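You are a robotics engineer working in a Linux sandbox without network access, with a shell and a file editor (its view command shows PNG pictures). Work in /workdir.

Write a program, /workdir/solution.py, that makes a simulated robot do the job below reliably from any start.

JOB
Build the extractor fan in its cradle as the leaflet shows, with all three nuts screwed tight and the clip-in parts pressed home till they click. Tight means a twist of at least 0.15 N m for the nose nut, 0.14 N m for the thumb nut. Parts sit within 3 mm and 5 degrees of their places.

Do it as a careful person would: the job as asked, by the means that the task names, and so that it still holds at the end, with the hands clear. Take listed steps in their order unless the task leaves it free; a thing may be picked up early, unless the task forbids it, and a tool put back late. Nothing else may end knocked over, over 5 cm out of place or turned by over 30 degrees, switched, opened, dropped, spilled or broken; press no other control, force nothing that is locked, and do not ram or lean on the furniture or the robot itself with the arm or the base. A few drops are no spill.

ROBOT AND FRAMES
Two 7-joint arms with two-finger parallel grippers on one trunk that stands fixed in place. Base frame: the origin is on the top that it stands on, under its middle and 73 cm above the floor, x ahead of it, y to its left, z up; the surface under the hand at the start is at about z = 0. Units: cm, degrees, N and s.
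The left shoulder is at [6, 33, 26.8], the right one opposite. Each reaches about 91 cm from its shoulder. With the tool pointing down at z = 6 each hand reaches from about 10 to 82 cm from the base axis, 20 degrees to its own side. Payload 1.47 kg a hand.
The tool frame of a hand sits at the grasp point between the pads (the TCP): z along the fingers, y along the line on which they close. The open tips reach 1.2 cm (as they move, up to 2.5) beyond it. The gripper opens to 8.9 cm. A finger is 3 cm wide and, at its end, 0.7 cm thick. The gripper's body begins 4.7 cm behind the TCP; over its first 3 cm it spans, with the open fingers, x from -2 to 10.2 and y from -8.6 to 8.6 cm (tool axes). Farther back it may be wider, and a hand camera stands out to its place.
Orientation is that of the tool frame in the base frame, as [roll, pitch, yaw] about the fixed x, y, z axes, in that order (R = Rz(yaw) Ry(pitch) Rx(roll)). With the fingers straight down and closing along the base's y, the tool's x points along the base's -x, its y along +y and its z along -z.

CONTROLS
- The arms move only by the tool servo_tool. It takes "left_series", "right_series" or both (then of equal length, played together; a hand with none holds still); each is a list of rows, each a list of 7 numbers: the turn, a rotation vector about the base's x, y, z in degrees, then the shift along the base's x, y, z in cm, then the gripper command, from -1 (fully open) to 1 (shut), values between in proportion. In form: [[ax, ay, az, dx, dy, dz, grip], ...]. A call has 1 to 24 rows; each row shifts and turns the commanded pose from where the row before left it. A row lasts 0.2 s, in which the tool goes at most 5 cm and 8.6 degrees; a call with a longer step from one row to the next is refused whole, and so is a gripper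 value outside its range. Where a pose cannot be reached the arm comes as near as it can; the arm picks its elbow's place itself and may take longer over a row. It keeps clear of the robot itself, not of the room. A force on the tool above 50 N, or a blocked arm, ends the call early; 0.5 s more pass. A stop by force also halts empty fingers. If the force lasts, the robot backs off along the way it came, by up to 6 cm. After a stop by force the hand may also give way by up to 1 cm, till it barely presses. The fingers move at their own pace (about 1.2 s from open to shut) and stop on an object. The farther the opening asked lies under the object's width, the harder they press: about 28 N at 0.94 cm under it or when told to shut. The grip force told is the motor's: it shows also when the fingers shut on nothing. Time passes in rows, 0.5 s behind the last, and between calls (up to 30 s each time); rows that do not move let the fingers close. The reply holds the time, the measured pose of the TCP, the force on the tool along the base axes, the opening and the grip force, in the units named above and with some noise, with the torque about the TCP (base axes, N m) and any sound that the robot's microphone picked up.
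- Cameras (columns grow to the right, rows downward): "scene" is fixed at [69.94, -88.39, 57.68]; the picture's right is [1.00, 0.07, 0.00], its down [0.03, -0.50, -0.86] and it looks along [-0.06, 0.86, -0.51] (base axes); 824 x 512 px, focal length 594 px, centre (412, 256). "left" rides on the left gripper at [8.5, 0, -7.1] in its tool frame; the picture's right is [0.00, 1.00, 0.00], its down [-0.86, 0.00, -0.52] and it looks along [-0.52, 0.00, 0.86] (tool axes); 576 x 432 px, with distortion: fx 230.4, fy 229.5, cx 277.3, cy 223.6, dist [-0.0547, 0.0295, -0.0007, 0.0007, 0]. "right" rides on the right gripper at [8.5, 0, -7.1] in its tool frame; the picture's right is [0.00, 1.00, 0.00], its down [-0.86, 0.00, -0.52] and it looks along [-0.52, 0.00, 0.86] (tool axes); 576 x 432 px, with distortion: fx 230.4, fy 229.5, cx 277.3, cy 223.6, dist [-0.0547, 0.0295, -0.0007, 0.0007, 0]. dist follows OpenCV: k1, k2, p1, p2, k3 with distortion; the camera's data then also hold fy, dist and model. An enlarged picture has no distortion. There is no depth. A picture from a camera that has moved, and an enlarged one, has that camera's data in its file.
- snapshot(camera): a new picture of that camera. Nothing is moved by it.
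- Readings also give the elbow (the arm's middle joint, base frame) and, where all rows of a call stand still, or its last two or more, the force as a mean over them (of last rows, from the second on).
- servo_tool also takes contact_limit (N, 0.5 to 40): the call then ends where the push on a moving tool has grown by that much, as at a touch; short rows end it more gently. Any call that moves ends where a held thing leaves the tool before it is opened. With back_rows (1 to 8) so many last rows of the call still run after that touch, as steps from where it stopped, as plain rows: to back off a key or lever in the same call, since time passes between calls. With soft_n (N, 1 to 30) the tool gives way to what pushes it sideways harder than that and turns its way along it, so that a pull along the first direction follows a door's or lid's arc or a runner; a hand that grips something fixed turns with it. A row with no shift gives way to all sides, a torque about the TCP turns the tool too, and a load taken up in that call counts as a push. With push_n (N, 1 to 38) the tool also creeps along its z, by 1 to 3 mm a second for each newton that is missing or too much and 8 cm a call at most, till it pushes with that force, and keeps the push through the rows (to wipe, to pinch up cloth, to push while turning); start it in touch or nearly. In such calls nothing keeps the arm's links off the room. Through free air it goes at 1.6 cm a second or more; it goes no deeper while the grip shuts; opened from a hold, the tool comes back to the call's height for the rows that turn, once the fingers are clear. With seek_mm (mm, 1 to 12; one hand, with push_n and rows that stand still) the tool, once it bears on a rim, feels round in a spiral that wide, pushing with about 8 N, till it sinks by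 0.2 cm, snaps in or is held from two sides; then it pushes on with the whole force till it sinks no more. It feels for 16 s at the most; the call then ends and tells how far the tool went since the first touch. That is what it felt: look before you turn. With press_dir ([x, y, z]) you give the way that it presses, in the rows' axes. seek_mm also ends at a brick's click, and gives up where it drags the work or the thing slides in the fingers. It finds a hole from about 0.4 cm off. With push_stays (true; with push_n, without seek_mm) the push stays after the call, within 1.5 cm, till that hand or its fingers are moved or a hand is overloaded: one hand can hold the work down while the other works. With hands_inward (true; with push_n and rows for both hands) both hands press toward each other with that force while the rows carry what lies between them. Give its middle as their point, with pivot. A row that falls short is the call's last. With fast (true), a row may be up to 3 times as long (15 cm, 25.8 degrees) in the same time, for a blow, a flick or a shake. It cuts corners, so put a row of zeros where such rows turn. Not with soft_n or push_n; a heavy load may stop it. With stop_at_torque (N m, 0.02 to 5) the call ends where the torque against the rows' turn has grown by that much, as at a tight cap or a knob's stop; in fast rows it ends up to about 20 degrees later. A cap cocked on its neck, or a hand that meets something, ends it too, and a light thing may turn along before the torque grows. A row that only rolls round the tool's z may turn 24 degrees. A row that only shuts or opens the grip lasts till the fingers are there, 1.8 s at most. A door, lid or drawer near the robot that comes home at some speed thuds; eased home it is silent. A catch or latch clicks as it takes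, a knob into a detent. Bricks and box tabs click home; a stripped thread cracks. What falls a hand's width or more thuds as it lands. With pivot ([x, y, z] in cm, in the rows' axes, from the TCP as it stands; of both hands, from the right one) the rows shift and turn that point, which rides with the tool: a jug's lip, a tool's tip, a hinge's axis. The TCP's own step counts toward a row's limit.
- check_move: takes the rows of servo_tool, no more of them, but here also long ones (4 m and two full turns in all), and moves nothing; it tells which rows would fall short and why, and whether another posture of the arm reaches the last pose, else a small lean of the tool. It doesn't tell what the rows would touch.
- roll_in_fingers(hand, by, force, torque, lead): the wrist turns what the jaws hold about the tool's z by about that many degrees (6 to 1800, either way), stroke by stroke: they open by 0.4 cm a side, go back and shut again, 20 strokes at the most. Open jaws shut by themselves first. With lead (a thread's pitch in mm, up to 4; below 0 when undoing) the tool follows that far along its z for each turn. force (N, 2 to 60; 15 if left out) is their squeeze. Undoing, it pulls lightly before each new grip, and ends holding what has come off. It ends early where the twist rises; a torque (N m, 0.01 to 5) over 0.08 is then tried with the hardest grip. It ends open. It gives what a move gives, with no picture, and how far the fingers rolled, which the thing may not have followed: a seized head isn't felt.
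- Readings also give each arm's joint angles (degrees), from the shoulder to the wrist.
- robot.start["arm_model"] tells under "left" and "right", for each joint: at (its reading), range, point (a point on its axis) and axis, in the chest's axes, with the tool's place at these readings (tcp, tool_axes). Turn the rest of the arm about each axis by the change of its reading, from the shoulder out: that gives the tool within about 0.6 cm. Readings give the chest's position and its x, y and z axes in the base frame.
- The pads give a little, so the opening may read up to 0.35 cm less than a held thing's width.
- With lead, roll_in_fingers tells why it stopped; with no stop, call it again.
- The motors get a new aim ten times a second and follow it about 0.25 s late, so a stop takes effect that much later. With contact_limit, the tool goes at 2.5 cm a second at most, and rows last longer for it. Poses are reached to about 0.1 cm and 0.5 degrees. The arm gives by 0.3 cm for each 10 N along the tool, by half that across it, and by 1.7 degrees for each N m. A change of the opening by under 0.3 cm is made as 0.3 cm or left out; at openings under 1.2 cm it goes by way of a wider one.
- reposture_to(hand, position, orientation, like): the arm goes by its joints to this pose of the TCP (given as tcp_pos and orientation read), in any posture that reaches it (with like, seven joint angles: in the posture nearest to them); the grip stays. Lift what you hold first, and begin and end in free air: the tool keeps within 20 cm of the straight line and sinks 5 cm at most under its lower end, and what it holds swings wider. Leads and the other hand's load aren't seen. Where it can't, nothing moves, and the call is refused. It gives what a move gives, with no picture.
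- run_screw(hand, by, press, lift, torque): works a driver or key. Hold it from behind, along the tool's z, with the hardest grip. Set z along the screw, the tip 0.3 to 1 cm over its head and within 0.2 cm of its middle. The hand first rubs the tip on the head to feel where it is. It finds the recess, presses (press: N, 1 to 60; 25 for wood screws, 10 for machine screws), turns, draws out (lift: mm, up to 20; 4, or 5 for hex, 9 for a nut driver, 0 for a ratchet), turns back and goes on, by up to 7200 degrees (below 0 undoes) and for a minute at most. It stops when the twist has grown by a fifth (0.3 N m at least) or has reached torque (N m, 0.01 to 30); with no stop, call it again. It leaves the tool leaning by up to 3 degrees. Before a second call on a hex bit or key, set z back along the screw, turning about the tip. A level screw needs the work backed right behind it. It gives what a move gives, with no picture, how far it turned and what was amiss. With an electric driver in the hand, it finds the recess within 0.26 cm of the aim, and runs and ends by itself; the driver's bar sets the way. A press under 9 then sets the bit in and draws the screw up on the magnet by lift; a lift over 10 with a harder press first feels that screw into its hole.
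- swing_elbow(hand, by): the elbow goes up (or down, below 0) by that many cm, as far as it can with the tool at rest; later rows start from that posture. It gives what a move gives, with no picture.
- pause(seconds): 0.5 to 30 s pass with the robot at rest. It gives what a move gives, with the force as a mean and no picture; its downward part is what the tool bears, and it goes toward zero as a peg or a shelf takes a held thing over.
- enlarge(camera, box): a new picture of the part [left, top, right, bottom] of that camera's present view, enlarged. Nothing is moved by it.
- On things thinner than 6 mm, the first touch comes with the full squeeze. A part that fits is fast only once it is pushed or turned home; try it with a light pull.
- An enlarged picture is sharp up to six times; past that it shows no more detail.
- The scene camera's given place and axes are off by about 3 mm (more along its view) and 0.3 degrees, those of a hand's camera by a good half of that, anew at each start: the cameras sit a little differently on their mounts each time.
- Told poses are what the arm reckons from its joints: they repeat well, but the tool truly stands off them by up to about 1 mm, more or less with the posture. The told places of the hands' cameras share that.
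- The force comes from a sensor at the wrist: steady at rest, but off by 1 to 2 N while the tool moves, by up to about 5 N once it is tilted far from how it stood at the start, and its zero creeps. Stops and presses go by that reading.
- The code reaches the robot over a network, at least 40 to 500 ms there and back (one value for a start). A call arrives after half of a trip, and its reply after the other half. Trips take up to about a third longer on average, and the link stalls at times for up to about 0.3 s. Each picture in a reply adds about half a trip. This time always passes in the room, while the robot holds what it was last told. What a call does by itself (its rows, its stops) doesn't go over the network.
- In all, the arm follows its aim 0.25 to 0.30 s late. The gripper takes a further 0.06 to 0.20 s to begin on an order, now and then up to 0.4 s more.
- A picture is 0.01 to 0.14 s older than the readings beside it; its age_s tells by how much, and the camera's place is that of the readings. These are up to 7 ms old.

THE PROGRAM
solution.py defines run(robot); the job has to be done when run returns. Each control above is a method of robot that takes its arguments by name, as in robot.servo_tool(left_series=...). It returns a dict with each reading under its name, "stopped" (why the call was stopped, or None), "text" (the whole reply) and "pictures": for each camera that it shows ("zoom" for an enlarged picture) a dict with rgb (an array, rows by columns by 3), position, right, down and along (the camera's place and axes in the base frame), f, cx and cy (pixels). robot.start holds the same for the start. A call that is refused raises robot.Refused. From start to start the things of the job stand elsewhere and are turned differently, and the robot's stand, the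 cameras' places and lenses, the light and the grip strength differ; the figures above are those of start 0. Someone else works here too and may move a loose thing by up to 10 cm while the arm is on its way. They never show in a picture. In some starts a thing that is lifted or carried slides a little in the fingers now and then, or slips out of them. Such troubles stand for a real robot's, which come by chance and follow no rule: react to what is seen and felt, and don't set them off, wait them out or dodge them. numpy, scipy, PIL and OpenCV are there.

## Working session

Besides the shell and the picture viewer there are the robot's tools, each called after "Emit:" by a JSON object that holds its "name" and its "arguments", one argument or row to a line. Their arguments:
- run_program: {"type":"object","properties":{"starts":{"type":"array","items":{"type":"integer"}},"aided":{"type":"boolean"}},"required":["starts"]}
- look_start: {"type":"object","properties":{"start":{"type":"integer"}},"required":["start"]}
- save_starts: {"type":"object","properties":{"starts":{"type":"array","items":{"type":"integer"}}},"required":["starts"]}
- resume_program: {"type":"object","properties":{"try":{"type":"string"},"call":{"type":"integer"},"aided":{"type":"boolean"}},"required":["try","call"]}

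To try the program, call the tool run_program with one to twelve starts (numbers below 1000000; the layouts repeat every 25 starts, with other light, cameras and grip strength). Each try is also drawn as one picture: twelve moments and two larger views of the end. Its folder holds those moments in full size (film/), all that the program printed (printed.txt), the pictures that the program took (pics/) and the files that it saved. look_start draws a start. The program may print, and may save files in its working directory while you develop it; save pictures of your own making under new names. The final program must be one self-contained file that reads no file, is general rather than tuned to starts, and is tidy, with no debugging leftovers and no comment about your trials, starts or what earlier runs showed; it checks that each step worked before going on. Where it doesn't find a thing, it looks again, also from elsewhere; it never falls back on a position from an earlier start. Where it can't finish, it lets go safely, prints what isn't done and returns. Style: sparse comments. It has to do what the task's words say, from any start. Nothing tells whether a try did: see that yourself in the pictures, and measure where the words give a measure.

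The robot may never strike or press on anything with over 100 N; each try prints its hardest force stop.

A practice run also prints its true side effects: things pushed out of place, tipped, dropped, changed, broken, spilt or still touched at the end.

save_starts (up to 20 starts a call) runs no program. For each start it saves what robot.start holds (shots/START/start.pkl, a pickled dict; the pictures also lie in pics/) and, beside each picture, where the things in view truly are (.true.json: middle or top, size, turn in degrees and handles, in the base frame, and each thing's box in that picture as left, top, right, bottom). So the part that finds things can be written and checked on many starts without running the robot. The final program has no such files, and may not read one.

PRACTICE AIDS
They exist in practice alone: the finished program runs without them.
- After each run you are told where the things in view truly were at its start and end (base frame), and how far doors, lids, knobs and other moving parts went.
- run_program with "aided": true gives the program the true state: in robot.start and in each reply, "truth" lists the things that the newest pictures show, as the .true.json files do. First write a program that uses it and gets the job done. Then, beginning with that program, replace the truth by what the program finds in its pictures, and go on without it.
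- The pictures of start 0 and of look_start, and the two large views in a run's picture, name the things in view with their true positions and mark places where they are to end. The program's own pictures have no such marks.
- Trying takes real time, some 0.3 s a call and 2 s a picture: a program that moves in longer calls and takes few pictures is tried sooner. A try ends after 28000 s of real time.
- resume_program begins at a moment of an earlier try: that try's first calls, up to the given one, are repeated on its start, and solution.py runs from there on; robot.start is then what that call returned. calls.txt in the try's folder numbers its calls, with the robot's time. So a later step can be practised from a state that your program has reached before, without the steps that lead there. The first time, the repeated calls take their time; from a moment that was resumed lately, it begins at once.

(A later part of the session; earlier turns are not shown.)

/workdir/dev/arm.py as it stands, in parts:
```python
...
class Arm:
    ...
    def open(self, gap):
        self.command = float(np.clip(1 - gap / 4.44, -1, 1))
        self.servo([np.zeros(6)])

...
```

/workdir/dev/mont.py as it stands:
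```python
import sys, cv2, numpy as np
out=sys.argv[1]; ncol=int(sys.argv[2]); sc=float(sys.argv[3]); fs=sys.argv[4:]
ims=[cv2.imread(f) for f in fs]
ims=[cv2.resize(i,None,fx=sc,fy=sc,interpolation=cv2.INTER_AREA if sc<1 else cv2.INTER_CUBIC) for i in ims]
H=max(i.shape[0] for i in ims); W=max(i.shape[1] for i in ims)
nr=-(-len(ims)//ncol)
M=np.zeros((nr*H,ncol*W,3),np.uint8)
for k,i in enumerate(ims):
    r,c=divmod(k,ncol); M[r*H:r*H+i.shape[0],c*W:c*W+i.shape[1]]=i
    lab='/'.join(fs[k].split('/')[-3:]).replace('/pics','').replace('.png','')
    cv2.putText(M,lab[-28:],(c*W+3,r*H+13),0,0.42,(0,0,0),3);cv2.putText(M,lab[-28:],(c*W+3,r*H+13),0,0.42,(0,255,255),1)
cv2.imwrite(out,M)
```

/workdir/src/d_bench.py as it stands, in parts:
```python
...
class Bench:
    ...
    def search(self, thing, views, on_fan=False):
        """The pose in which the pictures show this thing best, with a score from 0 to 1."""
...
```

```bash
cd /workdir
for s in 39 44 47 50 51 52 53 54 55 56 57; do echo "--- $s snaps $(grep -c "heard: snap" runs/043_start$s/log.txt)"; grep -E "TROUBLE|heard|refused|shoved|hidden" runs/043_start$s/log.txt | grep -v "\['heard: snap'\]" | cut -c1-150 | uniq -c; done; echo; grep -n "== step" runs/043_start38/log.txt | tail -4; wc -l runs/043_start38/log.txt
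```

```text
--- 39 snaps 11
      1 refused [ 60.15 -47.8    7.23] [-180.    35.  -114.4] 1 0 reposture_to was refused: it found no way there; nothing moved
      1 TROUBLE the capacitor is not between the jaws
      1 TROUBLE the capacitor is not where it was
      1     ['heard: thud']
      1 TROUBLE the right arm was stopped on its way
      1 TROUBLE the terminal block is not between the jaws
      1 TROUBLE the left arm was stopped on its way
--- 44 snaps 11
      2 TROUBLE the capacitor is not between the jaws
      1 refused [ 57.25 -46.94  12.  ] [180.  -55.   35.9] 3 0 reposture_to was refused: it found no way there; nothing moved
--- 47 snaps 11
      1 TROUBLE the jaws met something on their way to the terminal block
      1   shoved [4.6 0.1 0. ] of [4.5 0.  0. ]
      1 TROUBLE no hand gets at the timer module
      1     ['heard: thud']
      1 TROUBLE the left arm was stopped on its way
      1 TROUBLE the slat has not clicked
--- 50 snaps 11
      1 refused [49.83 15.82 12.  ] [180.  -55.1  -6.8] 1 0 reposture_to was refused: it found no way there; nothing moved
      1 refused [46.58 29.68  7.07] [180.  -54.7  25. ] 5 0 reposture_to was refused: it found no way there; nothing moved
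--- 51 snaps 11
      1 refused [ 53.78 -47.41  12.  ] [-180.  -55.   49.] 1 0 reposture_to was refused: it found no way there; nothing moved
      1 TROUBLE the thumb nut is not between the jaws
      1 TROUBLE the left arm was stopped on its way
      1 TROUBLE the thumb nut is not between the jaws
      1     ['heard: thud']
      1 TROUBLE the left arm was stopped on its way
      1     ['heard: thud']
      1 TROUBLE the right arm was stopped on its way
      1 TROUBLE the slat has not clicked
--- 52 snaps 11
--- 53 snaps 11
      1 TROUBLE the terminal block is not where it was
      1 TROUBLE the terminal block is not between the jaws
--- 54 snaps 11
--- 55 snaps 11
      1 refused [ 54.76 -46.36  12.  ] [ 180.    34.8 -161.6] 1 1 reposture_to was refused: it found no way there; nothing moved
      1 refused [ 54.11 -47.77   7.1 ] [-180.   -54.9   31. ] 1 0 reposture_to was refused: it found no way there; nothing moved
      1 TROUBLE the thumb nut is not between the jaws
      1     ['heard: thud']
      1 TROUBLE the left arm was stopped on its way
      1 TROUBLE the slat has not clicked
--- 56 snaps 11
--- 57 snaps 11
      1 TROUBLE the thumb nut is not between the jaws

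330:== step 13 slat call 889 t=1812
353:== step 14 slat call 931 t=1894
368:== step 15 slat call 965 t=1954
443:== step 16 slat call 1134 t=2296
510 runs/043_start38/log.txt
```

```bash
cd /workdir && sed -n '/step 16/,$p' runs/043_start38/log.txt | grep -v "pushed\|wiggled" | cut -c1-190 | head -90
```

```text
== step 16 slat call 1134 t=2296
t=2296 slat left slack 0.6 lean 35 -> [53.26 23.54  1.2 ] [ 0.   0.  10.3]
  confirm slat 0.9 1.0 [47.52 30.49  7.7 ] [90.  -0.  97.7] [0.03 0.32 0.02]
  took slat left 0.92 0.9
  hold 0.69 [-0.    0.07  0.  ] [-0.2 -0.   0.3] | slid 0.81 [-0.41  0.05  0.33] [-0.4  1.   0.1]
  down [-0.09 -0.03 -0.39]
  confirm slat 0.93 1.0 [53.16 23.71  1.2 ] [ 0.   0.  10.6] [-0.02  0.22 -0.  ]
t=2334 slat left slack 0.6 lean 0 -> None
  confirm slat 0.95 1.0 [53.2  23.65  1.2 ] [ 0.   0.  10.6] [ 0.04 -0.06 -0.  ]
  took slat left 0.88 0.9
  hold 0.82 [-0.    0.03 -0.  ] [-0.  -0.  -0.2] | slid 0.78 [-0.    0.02  0.58] [-0.  -0.8 -0.2]
  base 0.91 [-0.  0. -0.] [ 0.01 -0.03  0.14]
  lowered 0.65 of 0.7 [0.   0.03] [ 0.  -0.1  0.6] [ 0.17 -0.03  0.  ]
  firmer 0.42 [ 0.   -0.08] [ 0.5 -0.8  0.2]
  relaxed [50.22 -7.67 14.19] [ 1.4 -0.2  0.1]
  verify 0.92 [-0.09  0.02  0.02] [-1.   0.6 -0.1] TRUE [50.2, -7.5, 11.6] yaw 90.0 tilt 180
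  pressing [0.05 0.01 0.03]
  relaxed [50.17 -7.41 14.87] [-0.1 -0.1 -0.2]
TROUBLE the slat has not clicked
t=2429 slat right slack 0.6 lean 55 -> [ 49.06 -26.46   7.69] [ 90.   -0.  -89.8]
  confirm slat 0.87 1.0 [50.13 -7.47 12.18] [-177.8   -1.3   -0.3] [-0.1   0.04 -0.22]
  took slat right 0.92 0.9
  hold 0.81 [-0.    0.05 -0.  ] [-0.1 -0.   0.1] | slid 0.81 [ 0.03 -0.01 -0.06] [ 0.5  0.2 -0.2]
  down [0.03 0.02 0.06]
  confirm slat 0.82 0.25 [ 49.15 -26.39   7.7 ] [ 90.    0.  -88.3] [0.06 0.04 0.01]
TROUBLE the slat is not where it was
found slat  0 None
found slat on fan 0.37 [ 42.34 -10.23  11.45] [ 5.4  0.2 -3.4]
found slat  0.67 [ 33.7  -11.53   0.12] [ 0.  -6.2  2.2]
  confirm slat 0.65 1.0 [ 33.63 -12.99   0.07] [-0.  -7.3  2.2] [-0.06 -1.46 -0.06]
TROUBLE the slat is not where it was
found slat  0.72 [ 33.09 -38.81   0.89] [-165.5   61.1    1.7]
  confirm slat 0.25 0.38 [ 33.25 -38.05   1.03] [-165.    61.9    1.8] [0.16 0.75 0.14]
TROUBLE the slat is not where it was
found slat  0.63 [ 34.34 -25.3    0.25] [ -2.6 -19.1   2.8]
  confirm slat 0.58 1.0 [ 34.15 -24.52   0.14] [-0.3 -8.8  2.3] [-0.19  0.78 -0.11]
TROUBLE the slat is not where it was
found slat  0.58 [ 15.62 -19.46   0.57] [-1.1 -5.1  2.4]
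refused [ 3.83 -6.55 33.  ] [142.4 -19.3  14.3] 5 0 reposture_to was refused: it found no way there; nothing moved
refused [ 3.83 -6.55 33.  ] [142.4 -19.3  14.3] 1 0 reposture_to was refused: it found no way there; nothing moved
refused [ 3.83 -6.55 33.  ] [142.4 -19.3  14.3] 0 0 reposture_to was refused: it found no way there; nothing moved
TROUBLE reposture_to was refused: it found no way there; nothing moved
refused [ 3.83 -6.55 19.76] [142.4 -19.3  14.3] 1 0 reposture_to was refused: it found no way there; nothing moved
refused [ 3.83 -6.55 19.76] [142.4 -19.3  14.3] 0 0 reposture_to was refused: it found no way there; nothing moved
refused [ 5.92 -6.21 23.04] [141.6 -15.7  12.7] 0 0 reposture_to was refused: it found no way there; nothing moved
refused [ 5.92 -6.21 23.04] [141.6 -15.7  12.7] 0 0 reposture_to was refused: it found no way there; nothing moved
TROUBLE reposture_to was refused: it found no way there; nothing moved
TROUBLE the right arm was stopped on its way
TROUBLE the right arm was stopped on its way
TROUBLE the right arm was stopped on its way
```

```bash
cd /workdir && for s in 51 55 57; do echo "--- $s"; grep -B7 -A7 "TROUBLE the thumb nut is not between" runs/043_start$s/log.txt | grep -v "pushed\|wiggled" | cut -c1-170; done; grep -B3 -A3 "50 N\|force" runs/043_start51/log.txt | cut -c1-170 | head -30
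```

```text
--- 51
  lowered -0.02 of 5.4 [ 0.03 -0.  ] [0.1 0.4 1.5] [-0.14  0.19 -0.04]
  verify 0.85 [ 0.05 -0.02 -0.01] [ 0.1 -0.  -0.1] TRUE [55.3, -7.6, 9.3] yaw 90.0 tilt 0
== step 9 thumb nut call 601 t=928
t=928 thumb nut left slack 0.6 lean 0 -> None
  confirm thumb nut 0.76 1.0 [63.35 11.88  1.2 ] [0.  0.  0.2] [-0.03 -0.04  0.01]
  took thumb nut left 2.07 2.04
    stopped: servo_tool stopped in row 4 (left hand): the held thing left the tool; the commanded pose is now the measured one
TROUBLE the thumb nut is not between the jaws
found thumb nut  0.79 [63.42 11.26  1.19] [-0.  -0.  -0.5]
t=953 thumb nut left slack 0.6 lean 0 -> None
  confirm thumb nut 0.75 1.0 [63.35 17.12  1.2 ] [-0.  -0.  -0.3] [-0.06 -0.   -0.01]
  took thumb nut left 2.07 2.04
    stopped: servo_tool stopped in row 4 (left hand): the held thing left the tool; the commanded pose is now the measured one
TROUBLE the left arm was stopped on its way
found thumb nut  0.78 [63.43 17.03  0.98] [-17.5  -0.3   0.3]
t=976 thumb nut left slack 0.6 lean 0 -> None
  confirm thumb nut 0.77 1.0 [63.37 11.27  1.2 ] [-0.   0.  -0.5] [-0.05  0.01  0.01]
  took thumb nut left 2.07 2.04
    stopped: servo_tool stopped in row 3 (left hand): the held thing left the tool; the commanded pose is now the measured one
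TROUBLE the thumb nut is not between the jaws
found thumb nut  0.78 [63.36 11.19  1.2 ] [ 0.  -0.  -0.4]
t=993 thumb nut left slack 0.6 lean 0 -> None
  confirm thumb nut 0.76 1.0 [63.34 11.2   1.2 ] [-0.   0.  -0.4] [-0.02  0.01  0.  ]
  took thumb nut left 2.07 2.04
  hold 0.76 [-0.05  0.08 -0.  ] [0.  0.1 0. ] | slid 0.79 [ 0.    0.08 -0.07] [-0.1  0.3  0. ]
  base 0.82 [-0.05 -0.03  0.03] [ 0.02 -0.01  0.2 ]
  lowered 1.09 of 1.15 [ 0.05 -0.02] [-0.7  0.4  0.6] [ 0.   -0.06  0.03]
--- 55
  lowered 0.01 of 5.4 [0.05 0.01] [0.  0.  2.1] [-0.13 -0.14  0.02]
  verify 0.93 [0.07 0.   0.03] [-0.1  0.1  0.3] TRUE [55.3, -7.5, 9.3] yaw -90.0 tilt 0
== step 9 thumb nut call 512 t=816
t=816 thumb nut left slack 0.6 lean 0 -> None
  confirm thumb nut 0.78 1.0 [59.81 17.01  1.19] [-0.  0.  0.] [0.   0.02 0.  ]
  took thumb nut left 2.08 2.04
    stopped: servo_tool stopped in row 4 (left hand): the held thing left the tool; the commanded pose is now the measured one
TROUBLE the thumb nut is not between the jaws
found thumb nut  0.76 [59.81 17.11  1.18] [-0.   0.   0.2]
t=842 thumb nut left slack 0.6 lean 0 -> None
  confirm thumb nut 0.8 1.0 [59.82 17.1   1.19] [-0.   0.   0.2] [ 0.01 -0.02  0.01]
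  took thumb nut left 2.04 2.04
  hold 0.75 [ 0.04  0.03 -0.  ] [ 0.   0.1 -0. ] | slid 0.77 [0.   0.03 0.04] [-0.2  1.5  0. ]
  base 0.83 [-0.06 -0.04  0.01] [ 0.02 -0.01  0.2 ]
  lowered 1.04 of 1.15 [ 0.03 -0.02] [-0.3 -0.5 -0.2] [ 0.04 -0.04  0.  ]
--- 57
  roll [-0.06 -0.07 -0.05] the twist at the wrist rose to the torque asked for
  verify 0.77 [-0.02  0.03  0.07] [ 0.1 -0.6  0. ] TRUE [48.2, -0.6, 12.4] yaw -115.0 tilt 0
== step 10 thumb nut call 662 t=1082
t=1082 thumb nut left slack 0.6 lean 0 -> [48.28 12.45  1.19] [ 0.  0. -0.]
  confirm thumb nut 0.75 1.0 [63.24 17.12  1.19] [ 0. -0. -0.] [-0.06 -0.06  0.01]
  took thumb nut left 2.08 2.04
    stopped: servo_tool stopped in row 4 (left hand): the held thing left the tool; the commanded pose is now the measured one
TROUBLE the thumb nut is not between the jaws
found thumb nut  0.65 [63.31 17.31  1.18] [ 0.  -0.  -0.2]
t=1102 thumb nut left slack 0.6 lean 0 -> [48.28 12.45  1.19] [ 0.   0.  -0.2]
  confirm thumb nut 0.72 1.0 [63.3  17.24  1.19] [ 0.  -0.  -0.2] [-0.   -0.07  0.01]
  took thumb nut left 2.08 2.04
  hold 0.69 [-0.04  0.06 -0.  ] [ 0.  0. -0.] | slid 0.73 [ 0.    0.07 -0.06] [-0.2  2.5 -0. ]
  down [0.04 0.05 0.01]
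  confirm thumb nut 0.74 1.0 [48.32 12.53  1.19] [ 0.  -0.  -0.5] [-0.    0.03 -0.  ]
   pushed 46 [44.64 -7.59 12.66] [-1.1  0.8 11.7] [0.04 0.1  0.04]
   pushed 46 [44.59 -7.54 12.62] [-1.   0.7 18.3] [0.   0.08 0.02]
   pushed 46 [44.57 -7.54 12.58] [-2.7  1.8 24.2] [0.07 0.06 0.04]
    stopped: servo_tool stopped in row 3 (left hand): the force on the tool passed its limit at 50 N (the readings are from after the stop); the commanded
    ['heard: snap']
   pushed 46 [44.55 -7.47 12.27] [-0.5  0.6  0.6] [-0.02 -0.02  0.03]
  relaxed [44.56 -7.49 12.28] [-0.2  0.2  0.4]
```

```bash
cd /workdir && ls runs/043_start38/k* | tail -22 | tr '\n' ' '; python3 - <<'EOF'
import os
run='043_start38'
calls=[l.split() for l in open(f'/workdir/runs/{run}/calls.txt')]
en=[(int(c[0]),c[1]) for c in calls if c[-1]=='enlarge']
pn=sorted(int(f[:3]) if f[3]=='_' else int(f[:4]) for f in os.listdir(f'/workdir/runs/{run}/pics') if f.endswith('zoom.png'))
print([(e,p) for e,p in zip(en,pn) if 1134<e[0]<1240])
EOF
```

```text
runs/043_start38/k051_hold_slat.jpg runs/043_start38/k052_base_frame.jpg runs/043_start38/k053_verify_slat.jpg runs/043_start38/k054_hold_slat.jpg runs/043_start38/k055_base_frame.jpg runs/043_start38/k056_verify_slat.jpg runs/043_start38/k057_hold_slat.jpg runs/043_start38/k058_hold_slat.jpg runs/043_start38/k059_hold_slat.jpg runs/043_start38/k060_hold_slat.jpg runs/043_start38/k061_base_frame.jpg runs/043_start38/k062_verify_slat.jpg runs/043_start38/k063_hold_slat.jpg runs/043_start38/k064_hold_slat.jpg runs/043_start38/k065_hold_slat.jpg runs/043_start38/k066_base_frame.jpg runs/043_start38/k067_verify_slat.jpg runs/043_start38/k068_hold_slat.jpg runs/043_start38/k069_hold_slat.jpg runs/043_start38/k070_base_frame.jpg runs/043_start38/k071_verify_slat.jpg runs/043_start38/k072_hold_slat.jpg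 [((1138, '2306.8'), 1209), ((1146, '2325.1'), 1217), ((1151, '2334.1'), 1222), ((1155, '2343.7'), 1226), ((1164, '2363.7'), 1236), ((1165, '2364.4'), 1237), ((1184, '2401.5'), 1256), ((1201, '2453.1'), 1273), ((1210, '2473.0'), 1282), ((1215, '2481.7'), 1287), ((1217, '2485.0'), 1290), ((1219, '2488.1'), 1292), ((1221, '2492.1'), 1294), ((1223, '2495.2'), 1296), ((1226, '2510.6'), 1299), ((1229, '2515.4'), 1302), ((1231, '2526.4'), 1304), ((1233, '2531.3'), 1306), ((1235, '2536.1'), 1308), ((1237, '2540.6'), 1310), ((1239, '2544.6'), 1312)]
```

```bash
cd /workdir && python3 - <<'EOF'
import glob,re
from collections import Counter
took=Counter(); lost=Counter(); ev=[]
for f in sorted(glob.glob('/workdir/runs/0[34][1-9]_start*/log.txt')):
    last=None
    for l in open(f):
        m=re.match(r'  took (.*) (left|right) ([\d.]+) ([\d.]+)',l)
        if m: last=m.groups(); took[last[0]]+=1
        if 'held thing left' in l and last: lost[last[0]]+=1; ev.append((f[14:25],last[0],last[1],last[2],re.search(r'(servo_tool|reposture_to).*?(row \d+|:)',l).group(0)[-20:])); last=None
for k in took: print(k,took[k],lost[k])
for e in ev: print(e)
EOF
python3 dev/mont.py /tmp/m.png 3 0.7 runs/043_start38/pics/1287_zoom.png runs/043_start38/pics/1209_zoom.png runs/043_start38/k071_verify_slat.jpg runs/043_start38/k056_verify_slat.jpg runs/043_start38/pics/1222_zoom.png runs/043_start38/pics/1273_zoom.png
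```

```text
motor 53 2
hood 44 4
impeller 50 0
nose nut 64 1
timer module 132 4
front frame 41 1
capacitor 110 0
terminal block 92 4
wiring cover 36 0
thumb nut 107 10
pilot lens 39 0
slat 240 10
('031_start14', 'hood', 'right', '4.39', 'ool stopped in row 4')
('031_start14', 'timer module', 'right', '1.2', 'topped (right hand):')
('031_start18', 'slat', 'left', '0.92', 'stopped (left hand):')
('031_start20', 'slat', 'left', '0.92', 'ool stopped in row 4')
('031_start22', 'motor', 'left', '3.6', 'stopped (left hand):')
('031_start23', 'hood', 'right', '4.41', 'ool stopped in row 3')
('032_start18', 'nose nut', 'left', '2.8', 'ool stopped in row 3')
('032_start18', 'terminal block', 'right', '3.0', 'ool stopped in row 1')
('032_start19', 'terminal block', 'right', '2.2', 'ool stopped in row 1')
('032_start22', 'motor', 'left', '3.6', 'ool stopped in row 4')
('032_start22', 'thumb nut', 'left', '2.08', 'stopped (left hand):')
('041_start14', 'terminal block', 'right', '1.61', 'topped (right hand):')
('041_start14', 'front frame', 'right', '1.79', 'ool stopped in row 4')
('041_start19', 'hood', 'left', '4.4', 'ool stopped in row 1')
('041_start19', 'thumb nut', 'right', '2.09', 'ool stopped in row 5')
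('041_start19', 'slat', 'left', '1.61', 'ool stopped in row 4')
('041_start19', 'slat', 'right', '0.92', 'ool stopped in row 1')
('041_start19', 'slat', 'left', '0.92', 'stopped (left hand):')
('042_start2/', 'timer module', 'right', '3.6', 'ool stopped in row 2')
('042_start2/', 'timer module', 'right', '3.6', 'ool stopped in row 4')
('043_start38', 'thumb nut', 'right', '2.09', 'ool stopped in row 1')
('043_start38', 'thumb nut', 'right', '2.09', 'ool stopped in row 1')
('043_start38', 'slat', 'left', '0.92', 'stopped (left hand):')
('043_start39', 'terminal block', 'right', '1.6', 'topped (right hand):')
('043_start39', 'thumb nut', 'left', '2.08', 'stopped (left hand):')
('043_start44', 'timer module', 'left', '1.2', 'ool stopped in row 1')
('043_start47', 'slat', 'left', '0.93', 'stopped (left hand):')
('043_start51', 'thumb nut', 'left', '2.07', 'ool stopped in row 4')
('043_start51', 'thumb nut', 'left', '2.07', 'ool stopped in row 4')
('043_start51', 'thumb nut', 'left', '2.07', 'ool stopped in row 3')
('043_start51', 'slat', 'left', '0.97', 'stopped (left hand):')
('043_start51', 'slat', 'right', '1.61', 'topped (right hand):')
('043_start53', 'hood', 'left', '4.4', 'ool stopped in row 5')
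('043_start55', 'thumb nut', 'left', '2.08', 'ool stopped in row 4')
('043_start55', 'slat', 'left', '0.97', 'stopped (left hand):')
('043_start57', 'thumb nut', 'left', '2.08', 'ool stopped in row 4')
```

View /tmp/m.png

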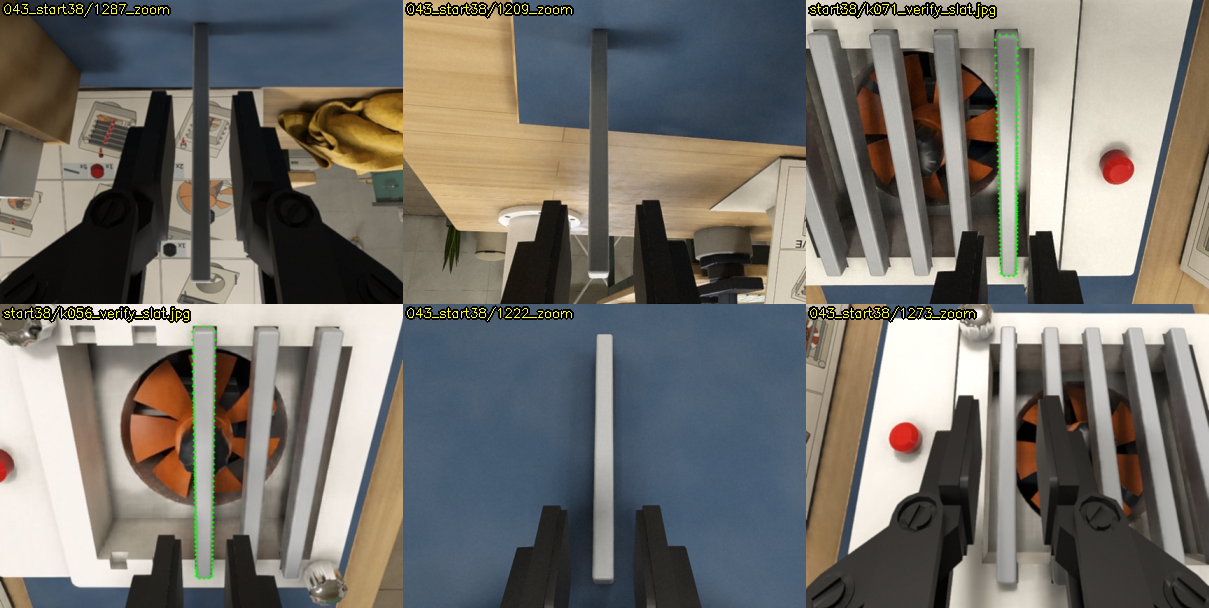

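```bash
cd /workdir && for s in 51 55 47; do echo "--- $s"; grep -B5 -A12 "heard: thud" runs/043_start$s/log.txt | grep -v "pushed\|wiggled" | cut -c1-150; done; echo 38; sed -n '/step 15/,/step 16/p' runs/043_start38/log.txt | grep -v "pushed\|wiggled\|hold\|base" | cut -c1-150
```

```text
--- 51
== step 12 slat call 917 t=1381
t=1381 slat left slack 0.6 lean 0 -> None
  confirm slat 0.94 1.0 [44.44 27.46  1.2 ] [0. 0. 0.] [0.09 0.02 0.04]
  took slat left 0.97 0.9
    stopped: reposture_to stopped (left hand): the held thing left the tool; the commanded pose is now the measured one
    ['heard: thud']
TROUBLE the left arm was stopped on its way
found slat  0.89 [58.76  5.34  1.56] [ 138.9   90.  -150.5]
t=1408 slat left slack 0.6 lean 0 -> None
  confirm slat 0.94 1.0 [48.93 27.43  1.2 ] [0. 0. 0.] [0.05 0.01 0.06]
  took slat left 0.92 0.9
  hold 0.76 [0. 0. 0.] [ 0.   0.1 -0.1] | slid 0.77 [-0.    0.01  0.34] [ 0.  -1.7 -0. ]
  base 0.87 [ 0.11 -0.03 -0.01] [-0.11  0.01 -0.12]
  lowered 0.66 of 0.7 [-0.01 -0.  ] [0.1 0.6 0.5] [-0.04 -0.01  0.  ]
    ['heard: snap']
--
== step 16 slat call 1095 t=1635
t=1635 slat right slack 0.6 lean 35 -> [53.12 12.22  7.69] [90.  -0.  10.6]
  confirm slat 0.93 1.0 [58.79  5.45  1.66] [-87.5  90.  -16.8] [0.03 0.11 0.1 ]
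  took slat right 1.61 1.6
    stopped: reposture_to stopped (right hand): the held thing left the tool; the commanded pose is now the measured one
    ['heard: thud']
TROUBLE the right arm was stopped on its way
found slat  0.85 [58.96  6.22  1.58] [ 141.1   90.  -157. ]
t=1669 slat right slack 0.6 lean 35 -> [53.22 23.23  7.69] [90.  -0.   1.9]
  confirm slat 0.93 1.0 [59.12  6.25  1.66] [-83.1  90.  -21.2] [0.17 0.03 0.08]
  took slat right 1.61 1.6
  hold 0.83 [-0.   -0.01 -0.  ] [-0.  -0.3 -0. ] | slid 0.83 [-0.04 -0.02  0.04] [-0.1 -0.4  0.1]
  down [ 0.06  0.05 -0.07]
  confirm slat 0.94 1.0 [53.29 23.29  7.69] [90. -0.  1.] [ 0.01  0.01 -0.01]
t=1703 slat left slack 0.6 lean 55 -> [48.24 22.42  1.2 ] [0.  0.  1.1]
  confirm slat 0.9 1.0 [53.31 23.19  7.69] [90.   0.   0.7] [ 0.02 -0.1   0.  ]
  took slat left 0.92 0.9
  hold 0.71 [0.   0.11 0.  ] [ 0.1 -0.5  0.4] | slid 0.82 [0.03 0.12 0.1 ] [0.4 0.2 0.2]
--- 55
== step 15 slat call 879 t=1377
t=1377 slat left slack 0.6 lean 0 -> None
  confirm slat 0.96 1.0 [62.34 27.44  1.18] [ 0.  -0.  -0.2] [0.01 0.07 0.01]
  took slat left 0.97 0.9
    stopped: reposture_to stopped (left hand): the held thing left the tool; the commanded pose is now the measured one
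    ['heard: thud']
TROUBLE the left arm was stopped on its way
found slat  0.85 [62.62  8.21  1.59] [ 151.9   90.  -102.3]
t=1402 slat left slack 0.6 lean 35 -> [47.59 30.44  7.68] [90.  -0.  91.4]
  confirm slat 0.95 1.0 [57.94 31.23  1.64] [87.4 90.  88.7] [-0.03  0.08  0.03]
  took slat left 1.6 1.6
  hold 0.72 [-0.   0.1 -0. ] [0.  0.2 0.2] | slid 0.85 [-0.19  0.11  0.14] [-0.  -0.4  0.1]
  down [-0.01 -0.03 -0.1 ]
  confirm slat 0.88 1.0 [47.59 30.28  7.67] [90.1 -0.  90.6] [ 0.01 -0.12 -0.01]
t=1432 slat left slack 0.6 lean 35 -> [52.38 27.44  1.19] [  0.    0.  150.6]
  confirm slat 0.89 1.0 [47.73 30.33  7.69] [90.   0.1 90.7] [0.14 0.04 0.02]
  took slat left 0.92 0.9
  hold 0.77 [-0.    0.13  0.  ] [ 0.  -0.  -0.4] | slid 0.88 [-0.41  0.13  0.35] [ 0.1  1.1 -0.7]
--- 47
== step 15 slat call 1020 t=1701
t=1701 slat left slack 0.6 lean 0 -> None
  confirm slat 0.95 1.0 [62.3  27.44  1.2 ] [0.  0.  0.4] [-0.01  0.02  0.02]
  took slat left 0.93 0.9
    stopped: reposture_to stopped (left hand): the held thing left the tool; the commanded pose is now the measured one
    ['heard: thud']
TROUBLE the left arm was stopped on its way
found slat  0.93 [62.14 18.23  1.22] [ -0.   -0.  133.2]
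t=1726 slat left slack 0.6 lean 0 -> None
  confirm slat 0.95 1.0 [62.19 18.2   1.2 ] [  0.   -0.  133.2] [ 0.05 -0.03 -0.02]
  took slat left 0.93 0.9
  hold 0.82 [-0.    0.07 -0.  ] [-0.  -0.  -0.5] | slid 0.85 [-0.    0.07 -0.22] [-0.   1.  -0.4]
  base 0.9 [0.16 0.13 0.03] [-0.08 -0.16  0.16]
  lowered 0.14 of 0.7 [ 0.03 -0.04] [-0.5 -0.1  1.4] [-0.13 -0.35  0.  ]
    ['heard: snap']
  relaxed [52.95 -7.47 14.19] [ 1.2 -2.6  1.7]
38
== step 15 slat call 965 t=1954
t=1954 slat left slack 0.6 lean 35 -> [47.47 30.41  7.69] [90.  -0.  99.2]
  confirm slat 0.95 1.0 [58.21 30.35  1.64] [ 92.7  90.  101.8] [ 0.03 -0.    0.  ]
  took slat left 1.6 1.6
  down [-0.02 -0.04 -0.22]
  confirm slat 0.84 1.0 [47.49 30.17  7.69] [ 90.   -0.  100.2] [ 0.04 -0.22 -0.  ]
t=1992 slat left slack 0.6 lean 35 -> [47.65 20.05  7.69] [90.  -0.  49.8]
  confirm slat 0.93 1.0 [64.43 25.96  1.65] [ 91.8  90.  -98.4] [ 0.01 -0.01 -0.  ]
  took slat left 1.6 1.6
refused [46.53 17.48 12.54] [-180.   -54.9   49.8] 1 0 reposture_to was refused: it found no way there; nothing moved
  down [ 0.04  0.01 -0.04]
  confirm slat 0.88 1.0 [47.58 20.04  7.68] [90.  -0.  50.5] [-0.11 -0.02 -0.  ]
t=2026 slat left slack 0.6 lean 35 -> [48.26 14.54  1.2 ] [  0.    0.  -39.5]
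  confirm slat 0.89 1.0 [47.55 20.18  7.7 ] [90.  -0.1 51.2] [-0.02  0.14  0.01]
  took slat left 0.92 0.9
  down [ 0.06 -0.03 -0.18]
  confirm slat 0.94 1.0 [48.39 14.62  1.19] [  0.    0.  -39.5] [ 0.06  0.12 -0.  ]
t=2065 slat left slack 0.6 lean 0 -> None
  confirm slat 0.95 1.0 [48.38 14.53  1.2 ] [ -0.    0.  -39.5] [-0.01 -0.09  0.  ]
  took slat left 0.88 0.9
  lowered 0.82 of 0.7 [ 0.01 -0.03] [0.  0.5 0.4] [0.07 0.06 0.01]
  firmer 0.18 [-0.04  0.  ] [ 2.6 -2.   0.3]
  relaxed [52.71 -7.49 14.32] [ 2.8 -2.3 -1.1]
  verify 0.94 [ 0.02 -0.02 -0.  ] [ 2.  -1.5 -0.2] TRUE [52.7, -7.5, 11.6] yaw 90.0 tilt 180
  pressing [ 0.05 -0.02  0.  ]
  relaxed [52.66 -7.49 15.09] [ 0.   0.1 -0.2]
TROUBLE the slat has not clicked
t=2165 slat right slack 0.6 lean 35 -> [ 53.66 -28.16   7.69] [  90.    -0.  -149.9]
  confirm slat 0.94 1.0 [52.69 -7.38 12.41] [179.9  -3.2  -0.1] [-0.03  0.17 -0.  ]
  took slat right 0.92 0.9
  down [ 0.07 -0.03 -0.  ]
  confirm slat 0.85 1.0 [ 53.73 -28.13   7.68] [  90.    -0.1 -152.6] [ 0.01  0.06 -0.01]
t=2206 slat right slack 0.6 lean 55 -> [ 48.26 -27.46   1.2 ] [   0.     0.  -152.5]
  confirm slat 0.93 1.0 [ 53.78 -28.23   7.69] [  90.     0.  -152.7] [ 0.04 -0.1   0.  ]
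  took slat right 0.88 0.9
  down [ 0.07 -0.   -0.08]
  confirm slat 0.94 1.0 [ 48.3  -27.37   1.2 ] [   0.    -0.  -152.7] [-0.01  0.08 -0.  ]
t=2251 slat right slack 0.6 lean 0 -> None
  confirm slat 0.95 1.0 [ 48.34 -27.48   1.2 ] [   0.    -0.  -152.7] [ 0.04 -0.12 -0.  ]
  took slat right 0.92 0.9
  lowered 0.14 of 0.7 [0.01 0.05] [0.6 0.7 1.5] [-0.06  0.08 -0.03]
    ['heard: snap']
  relaxed [52.73 -7.42 14.15] [2.9 1.9 1.3]
  verify 0.92 [ 0.03  0.01 -0.01] [-1.1  0.6  0.1] TRUE [52.8, -7.6, 11.6] yaw -90.0 tilt 0
== step 16 slat call 1134 t=2296
```

```bash
cd /workdir && sed -n '1,/step 13/p' runs/043_start38/log.txt | grep -E "step|TROUBLE|^t=|found|held thing|heard: [tp]|hidden" | sed -n '18,200p' | cut -c1-140; echo; grep -E "== step|^t=" runs/043_start44/log.txt | cut -c1-100 | sed -n '8,30p'
```

```text
== step 0 motor call 43 t=98
t=98 motor left slack 0.6 lean 0 -> None
== step 1 hood call 69 t=174
t=174 hood right slack 0.6 lean 0 -> None
== step 2 impeller call 100 t=234
t=247 impeller right slack 0.6 lean 13 -> [53.26 10.54  1.2 ] [ 0.   0.  33.1]
TROUBLE the impeller is not between the jaws
found impeller  0.83 [31.67 15.72 -0.  ] [-0.   0.   7.5]
t=286 impeller right slack 0.6 lean 0 -> None
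== step 3 nose nut call 146 t=331
t=344 nose nut left slack 0.6 lean 0 -> [53.26 10.54  1.2 ] [  0.    0.  -58.1]
t=380 nose nut left slack 0.6 lean 0 -> None
== step 4 timer module call 274 t=580
t=594 timer module right slack 0.6 lean 0 -> [ 60.33 -44.82   1.8 ] [ 90.  -0. -59.]
t=630 timer module right slack 0.6 lean 55 -> [ 59.26 -45.46   1.2 ] [   0.     0.  -179.6]
refused [ 59.28 -47.89   7.24] [-180.    35.   -89.6] 4 0 reposture_to was refused: it found no way there; nothing moved
t=663 timer module right slack 0.6 lean 0 -> None
== step 5 capacitor call 350 t=728
t=736 capacitor right slack 0.3 lean 15 -> [ 47.1  -46.92   2.1 ] [ 90.    0.1 111.6]
TROUBLE the capacitor is not between the jaws
found capacitor  0.84 [ 58.5  -16.84   2.11] [ 90.  -0. -16.]
t=776 capacitor right slack 0.6 lean 10 -> [ 47.05 -46.77   2.1 ] [ 90.    0.  104.3]
t=815 capacitor right slack 0.6 lean 35 -> [ 53.26 -46.46   1.2 ] [  0.    0.  134.6]
t=850 capacitor right slack 0.6 lean 0 -> None
== step 6 terminal block call 445 t=908
t=914 terminal block right slack 0.6 lean 0 -> [52.23 10.14  2.  ] [ 90.   -0.  110.9]
t=952 terminal block left slack 0.6 lean 35 -> [59.26 10.54  1.2 ] [  0.    0.  -39.7]
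t=993 terminal block right slack 0.6 lean 0 -> None
== step 7 wiring cover call 514 t=1041
t=1041 wiring cover right slack 0.6 lean 0 -> None
== step 8 front frame call 550 t=1113
t=1113 front frame right slack 0.6 lean 0 -> None
== step 9 thumb nut call 570 t=1156
t=1156 thumb nut left slack 0.6 lean 0 -> None
== step 10 thumb nut call 669 t=1375
t=1375 thumb nut left slack 0.6 lean 0 -> [48.26 12.54  1.2 ] [0. 0. 0.]
t=1401 thumb nut right slack 0.6 lean 0 -> None
    stopped: servo_tool stopped in row 1 (right hand): the held thing left the tool; the commanded pose is now the measured one
TROUBLE the right arm was stopped on its way
found thumb nut  0.79 [48.3  12.58  1.19] [  0.  -0. -12.]
t=1444 thumb nut right slack 0.6 lean 0 -> None
TROUBLE the thumb nut is not between the jaws
    stopped: servo_tool stopped in row 1 (right hand): the held thing left the tool; the commanded pose is now the measured one
found thumb nut  0.82 [48.23 12.93  1.2 ] [-0.   0.   0.1]
t=1489 thumb nut right slack 0.6 lean 0 -> None
== step 11 pilot lens call 819 t=1693
t=1693 pilot lens right slack 0.6 lean 0 -> None
    ['heard: pop']
== step 12 slat call 861 t=1760
t=1760 slat left slack 0.6 lean 0 -> None
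== step 13 slat call 889 t=1812

== step 3 nose nut call 152 t=337
t=337 nose nut left slack 0.6 lean 0 -> None
== step 4 timer module call 265 t=543
t=561 timer module right slack 0.6 lean 14 -> [57.49 15.47  1.79] [ 90.   -0.  -92.5]
t=598 timer module right slack 0.6 lean 55 -> [48.24 11.52  1.19] [ 0.   0.  57.2]
t=636 timer module left slack 0.6 lean 0 -> None
== step 5 capacitor call 355 t=714
t=729 capacitor right slack 0.3 lean 15 -> [ 58.22 -45.66   2.1 ] [ 90.    0.  -49.4]
t=766 capacitor left slack 0.6 lean 15 -> [49.49 10.6   2.1 ] [ 90.   -0.  -86.2]
t=819 capacitor left slack 0.6 lean 20 -> [42.03 10.19  2.1 ] [ 90.    0.  104.9]
t=865 capacitor left slack 0.6 lean 35 -> [48.24  5.52  1.19] [  0.    0.  -15.3]
t=898 capacitor left slack 0.6 lean 0 -> None
== step 6 terminal block call 482 t=972
t=981 terminal block right slack 0.6 lean 0 -> [ 41.16 -44.39   1.99] [90.  -0.   5.9]
t=1012 terminal block right slack 0.6 lean 35 -> [ 59.27 -45.48   1.19] [  0.    0.  125.9]
t=1046 terminal block right slack 0.6 lean 0 -> None
== step 7 wiring cover call 560 t=1114
t=1114 wiring cover right slack 0.6 lean 0 -> None
== step 8 front frame call 589 t=1169
t=1169 front frame right slack 0.6 lean 0 -> None
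== step 9 thumb nut call 616 t=1223
t=1223 thumb nut left slack 0.6 lean 0 -> None
== step 10 thumb nut call 721 t=1433
```

```bash
cd /workdir && sed -n '/step 11/,/step 12/p' runs/043_start38/log.txt | cut -c1-160; sed -n '/step 10/,/step 11/p' runs/043_start38/log.txt | sed -n '7,22p' | cut -c1-160; echo; sed -n '/step 5/,/step 6/p' runs/043_start44/log.txt | cut -c1-160 | head -42
```

```text
== step 11 pilot lens call 819 t=1693
t=1693 pilot lens right slack 0.6 lean 0 -> None
  confirm pilot lens 0.81 1.0 [ 67.92 -41.14   1.2 ] [-0.   0.  -0.3] [-0.01  0.02 -0.02]
  flipped 0.73
  took pilot lens right 1.6 1.6
  hold 0.88 [-0.07 -0.02 -0.  ] [ 0.1 -0.  -0. ] | slid 0.87 [-0.   -0.02 -0.07] [ 0.2 -0.4  0. ]
  base 0.87 [0.02 0.14 0.05] [-0.03 -0.   -0.21]
  lowered 0.38 of 0.45 [ 0.04 -0.08] [-0.9 -0.6  0.6] [-0.04  0.04 -0.02]
   pushed 5 [44.69 -7.48 13.63] [-2.  -1.3  4.1] [-0.04  0.06 -0.03]
   pushed 11 [44.66 -7.48 13.64] [-1.6 -0.7  9.9] [-0.02  0.03 -0.02]
  firmer 0.33 [-0.04 -0.09] [-0.4 -0.1  0.5]
  lifted 0.66 [-0.5 -0.5 -0.1]
  hold 0.86 [ 0.04 -0.02  0.  ] [ 0. -0.  0.] | slid 0.87 [ 0.   -0.02  0.05] [ 0.3 -0.1  0. ]
  base 0.57 [0.03 0.17 0.05] [-0.03 -0.   -0.21]
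  lowered 0.31 of 0.45 [-0.02 -0.02] [-0.5  0.3  0.1] [ 0.    0.02 -0.03]
   pushed 5 [44.66 -7.4  13.32] [-0.3  0.1  0.3] [ 0.    0.08 -0.02]
   pushed 5 [44.64 -7.42 13.31] [-0.7  0.5  4.9] [-0.03  0.03 -0.03]
  firmer 0.02 [-0.03 -0.04] [-0.5  0.2  0.5]
   pushed 12 [44.66 -7.41 13.3 ] [-2.7 -0.6  9.6] [-0.08  0.08 -0.03]
   pushed 12 [44.64 -7.39 13.29] [-0.7 -1.3 10.2] [-0.03  0.06 -0.03]
   pushed 12 [44.63 -7.41 13.29] [-0.4  0.6 11.2] [-0.04  0.1  -0.03]
    ['heard: snap']
   pushed 26 [44.59 -7.41 13.23] [ 0.4  1.4 16.7] [-0.1   0.26 -0.04]
    ['heard: pop']
  relaxed [44.56 -7.42 13.24] [0.6 0.3 0.2]
    ['heard: snap']
  verify 0.81 [-0.02 -0.04  0.06] [-0.2 -0.5  0. ] TRUE [44.6, -7.5, 11.0] yaw 169.0 tilt 0
== step 12 slat call 861 t=1760
  confirm thumb nut 0.78 0.95 [48.29 12.55  1.2 ] [ 0. -0. -0.] [ 0.04  0.02 -0.  ]
t=1401 thumb nut right slack 0.6 lean 0 -> None
  confirm thumb nut 0.74 0.94 [48.27 12.64  1.2 ] [ 0. -0. -0.] [-0.02  0.1   0.  ]
  took thumb nut right 2.09 2.04
    stopped: servo_tool stopped in row 1 (right hand): the held thing left the tool; the commanded pose is now the measured one
TROUBLE the right arm was stopped on its way
found thumb nut  0.79 [48.3  12.58  1.19] [  0.  -0. -12.]
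t=1444 thumb nut right slack 0.6 lean 0 -> None
  confirm thumb nut 0.73 0.99 [48.29 12.63  1.2 ] [ -0.  -0. -12.] [-0.01  0.05  0.  ]
  took thumb nut right 2.09 2.04
TROUBLE the thumb nut is not between the jaws
    stopped: servo_tool stopped in row 1 (right hand): the held thing left the tool; the commanded pose is now the measured one
found thumb nut  0.82 [48.23 12.93  1.2 ] [-0.   0.   0.1]
t=1489 thumb nut right slack 0.6 lean 0 -> None
  confirm thumb nut 0.75 0.96 [48.21 12.97  1.2 ] [-0.  -0.   0.1] [-0.02  0.03 -0.  ]
  took thumb nut right 2.09 2.04

== step 5 capacitor call 355 t=714
  confirm capacitor 0.93 1.0 [ 33.6  -34.1    0.92] [ 90.   -0.  130.6] [0.06 0.02 0.  ]
  top -2
t=729 capacitor right slack 0.3 lean 15 -> [ 58.22 -45.66   2.1 ] [ 90.    0.  -49.4]
  confirm capacitor 0.88 1.0 [ 35.52 -32.44   0.89] [ 90.    0.  -49.5] [ 0.02  0.03 -0.03]
  top 1
    stopped: servo_tool stopped in row 1 (right hand): the held thing left the tool; the commanded pose is now the measured one
  took capacitor right 0.0 2.5
TROUBLE the capacitor is not between the jaws
found capacitor  0.76 [ 32.73 -34.48   0.9 ] [ 90.    0.  122.7]
  confirm capacitor 0.92 1.0 [ 32.76 -34.53   0.89] [ 90.    0.  123.8] [ 0.02 -0.05 -0.01]
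  top -2
t=766 capacitor left slack 0.6 lean 15 -> [49.49 10.6   2.1 ] [ 90.   -0.  -86.2]
  confirm capacitor 0.86 1.0 [ 34.92 -33.07   0.89] [ 90.   -0.  -56.6] [0.09 0.07 0.  ]
  top 1
  took capacitor left 1.69 2.39
TROUBLE the capacitor is not between the jaws
found capacitor  0.77 [ 32.71 -34.68   0.92] [ 90.   -0.  133.4]
  confirm capacitor 0.91 1.0 [ 32.74 -34.7    0.93] [ 90.   -0.  134.9] [ 0.04 -0.02  0.01]
  top -2
t=819 capacitor left slack 0.6 lean 20 -> [42.03 10.19  2.1 ] [ 90.    0.  104.9]
  confirm capacitor 0.85 1.0 [ 34.61 -32.87   0.89] [ 90.    0.  -45.7] [ 0.1   0.06 -0.04]
  top 1
  took capacitor left 1.79 1.8
  hold 0.86 [0.2  0.05 0.  ] [ 0.   0.  -0.3] | slid 0.78 [-0.14  0.06  0.34] [ 0.2 -0.4 -0.4]
  down [ 0.04 -0.02  0.07]
  confirm capacitor 0.89 1.0 [42.08 10.11  2.09] [ 90.   -0.  104.6] [ 0.   -0.07 -0.  ]
  top 1
t=865 capacitor left slack 0.6 lean 35 -> [48.24  5.52  1.19] [  0.    0.  -15.3]
  confirm capacitor 0.91 1.0 [42.06 10.07  2.09] [ 90.   -0.  104.6] [-0.01 -0.04 -0.  ]
  top 1
  took capacitor left 1.77 1.8
  hold 0.92 [-0.21 -0.04 -0.  ] [ 0.1 -0.1  0.1] | slid 0.8 [-0.41 -0.05  0.23] [ 0.4 -0.1  0.2]
  down [ 0.07 -0.01 -0.16]
  confirm capacitor 0.94 1.0 [48.32  5.52  1.19] [ -0.    0.  -15.5] [ 0.02  0.01 -0.01]
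  top 1
t=898 capacitor left slack 0.6 lean 0 -> None
  confirm capacitor 0.94 1.0 [48.3   5.43  1.19] [ -0.    0.  -15.5] [-0.02 -0.08  0.  ]
  top 1
  took capacitor left 1.79 1.8
  hold 0.9 [-0.08 -0.04 -0.  ] [ 0.4  0.1 -0. ] | slid 0.89 [-0.   -0.04 -0.08] [1. 0. 0.]
  base 0.92 [-0.03 -0.03  0.03] [0.03 0.05 0.2 ]
```

```bash
cd /workdir && cat runs/0[34]*/log.txt | grep "heard" | sed 's/^ *//' | sort | uniq -c; for f in runs/03[2-9]*/log.txt runs/04*/log.txt; do awk -v f=$f '/== step/{s=$3" "$4} /heard.*pop/{print f, s, prev} {prev=substr($0,1,60)}' $f; done | cut -c1-150
```

```text
     10 ['heard: pop']
    370 ['heard: snap']
     14 ['heard: thud']
runs/043_start38/log.txt 11 pilot    pushed 26 [44.59 -7.41 13.23] [ 0.4  1.4 16.7] [-0.1   0.
```

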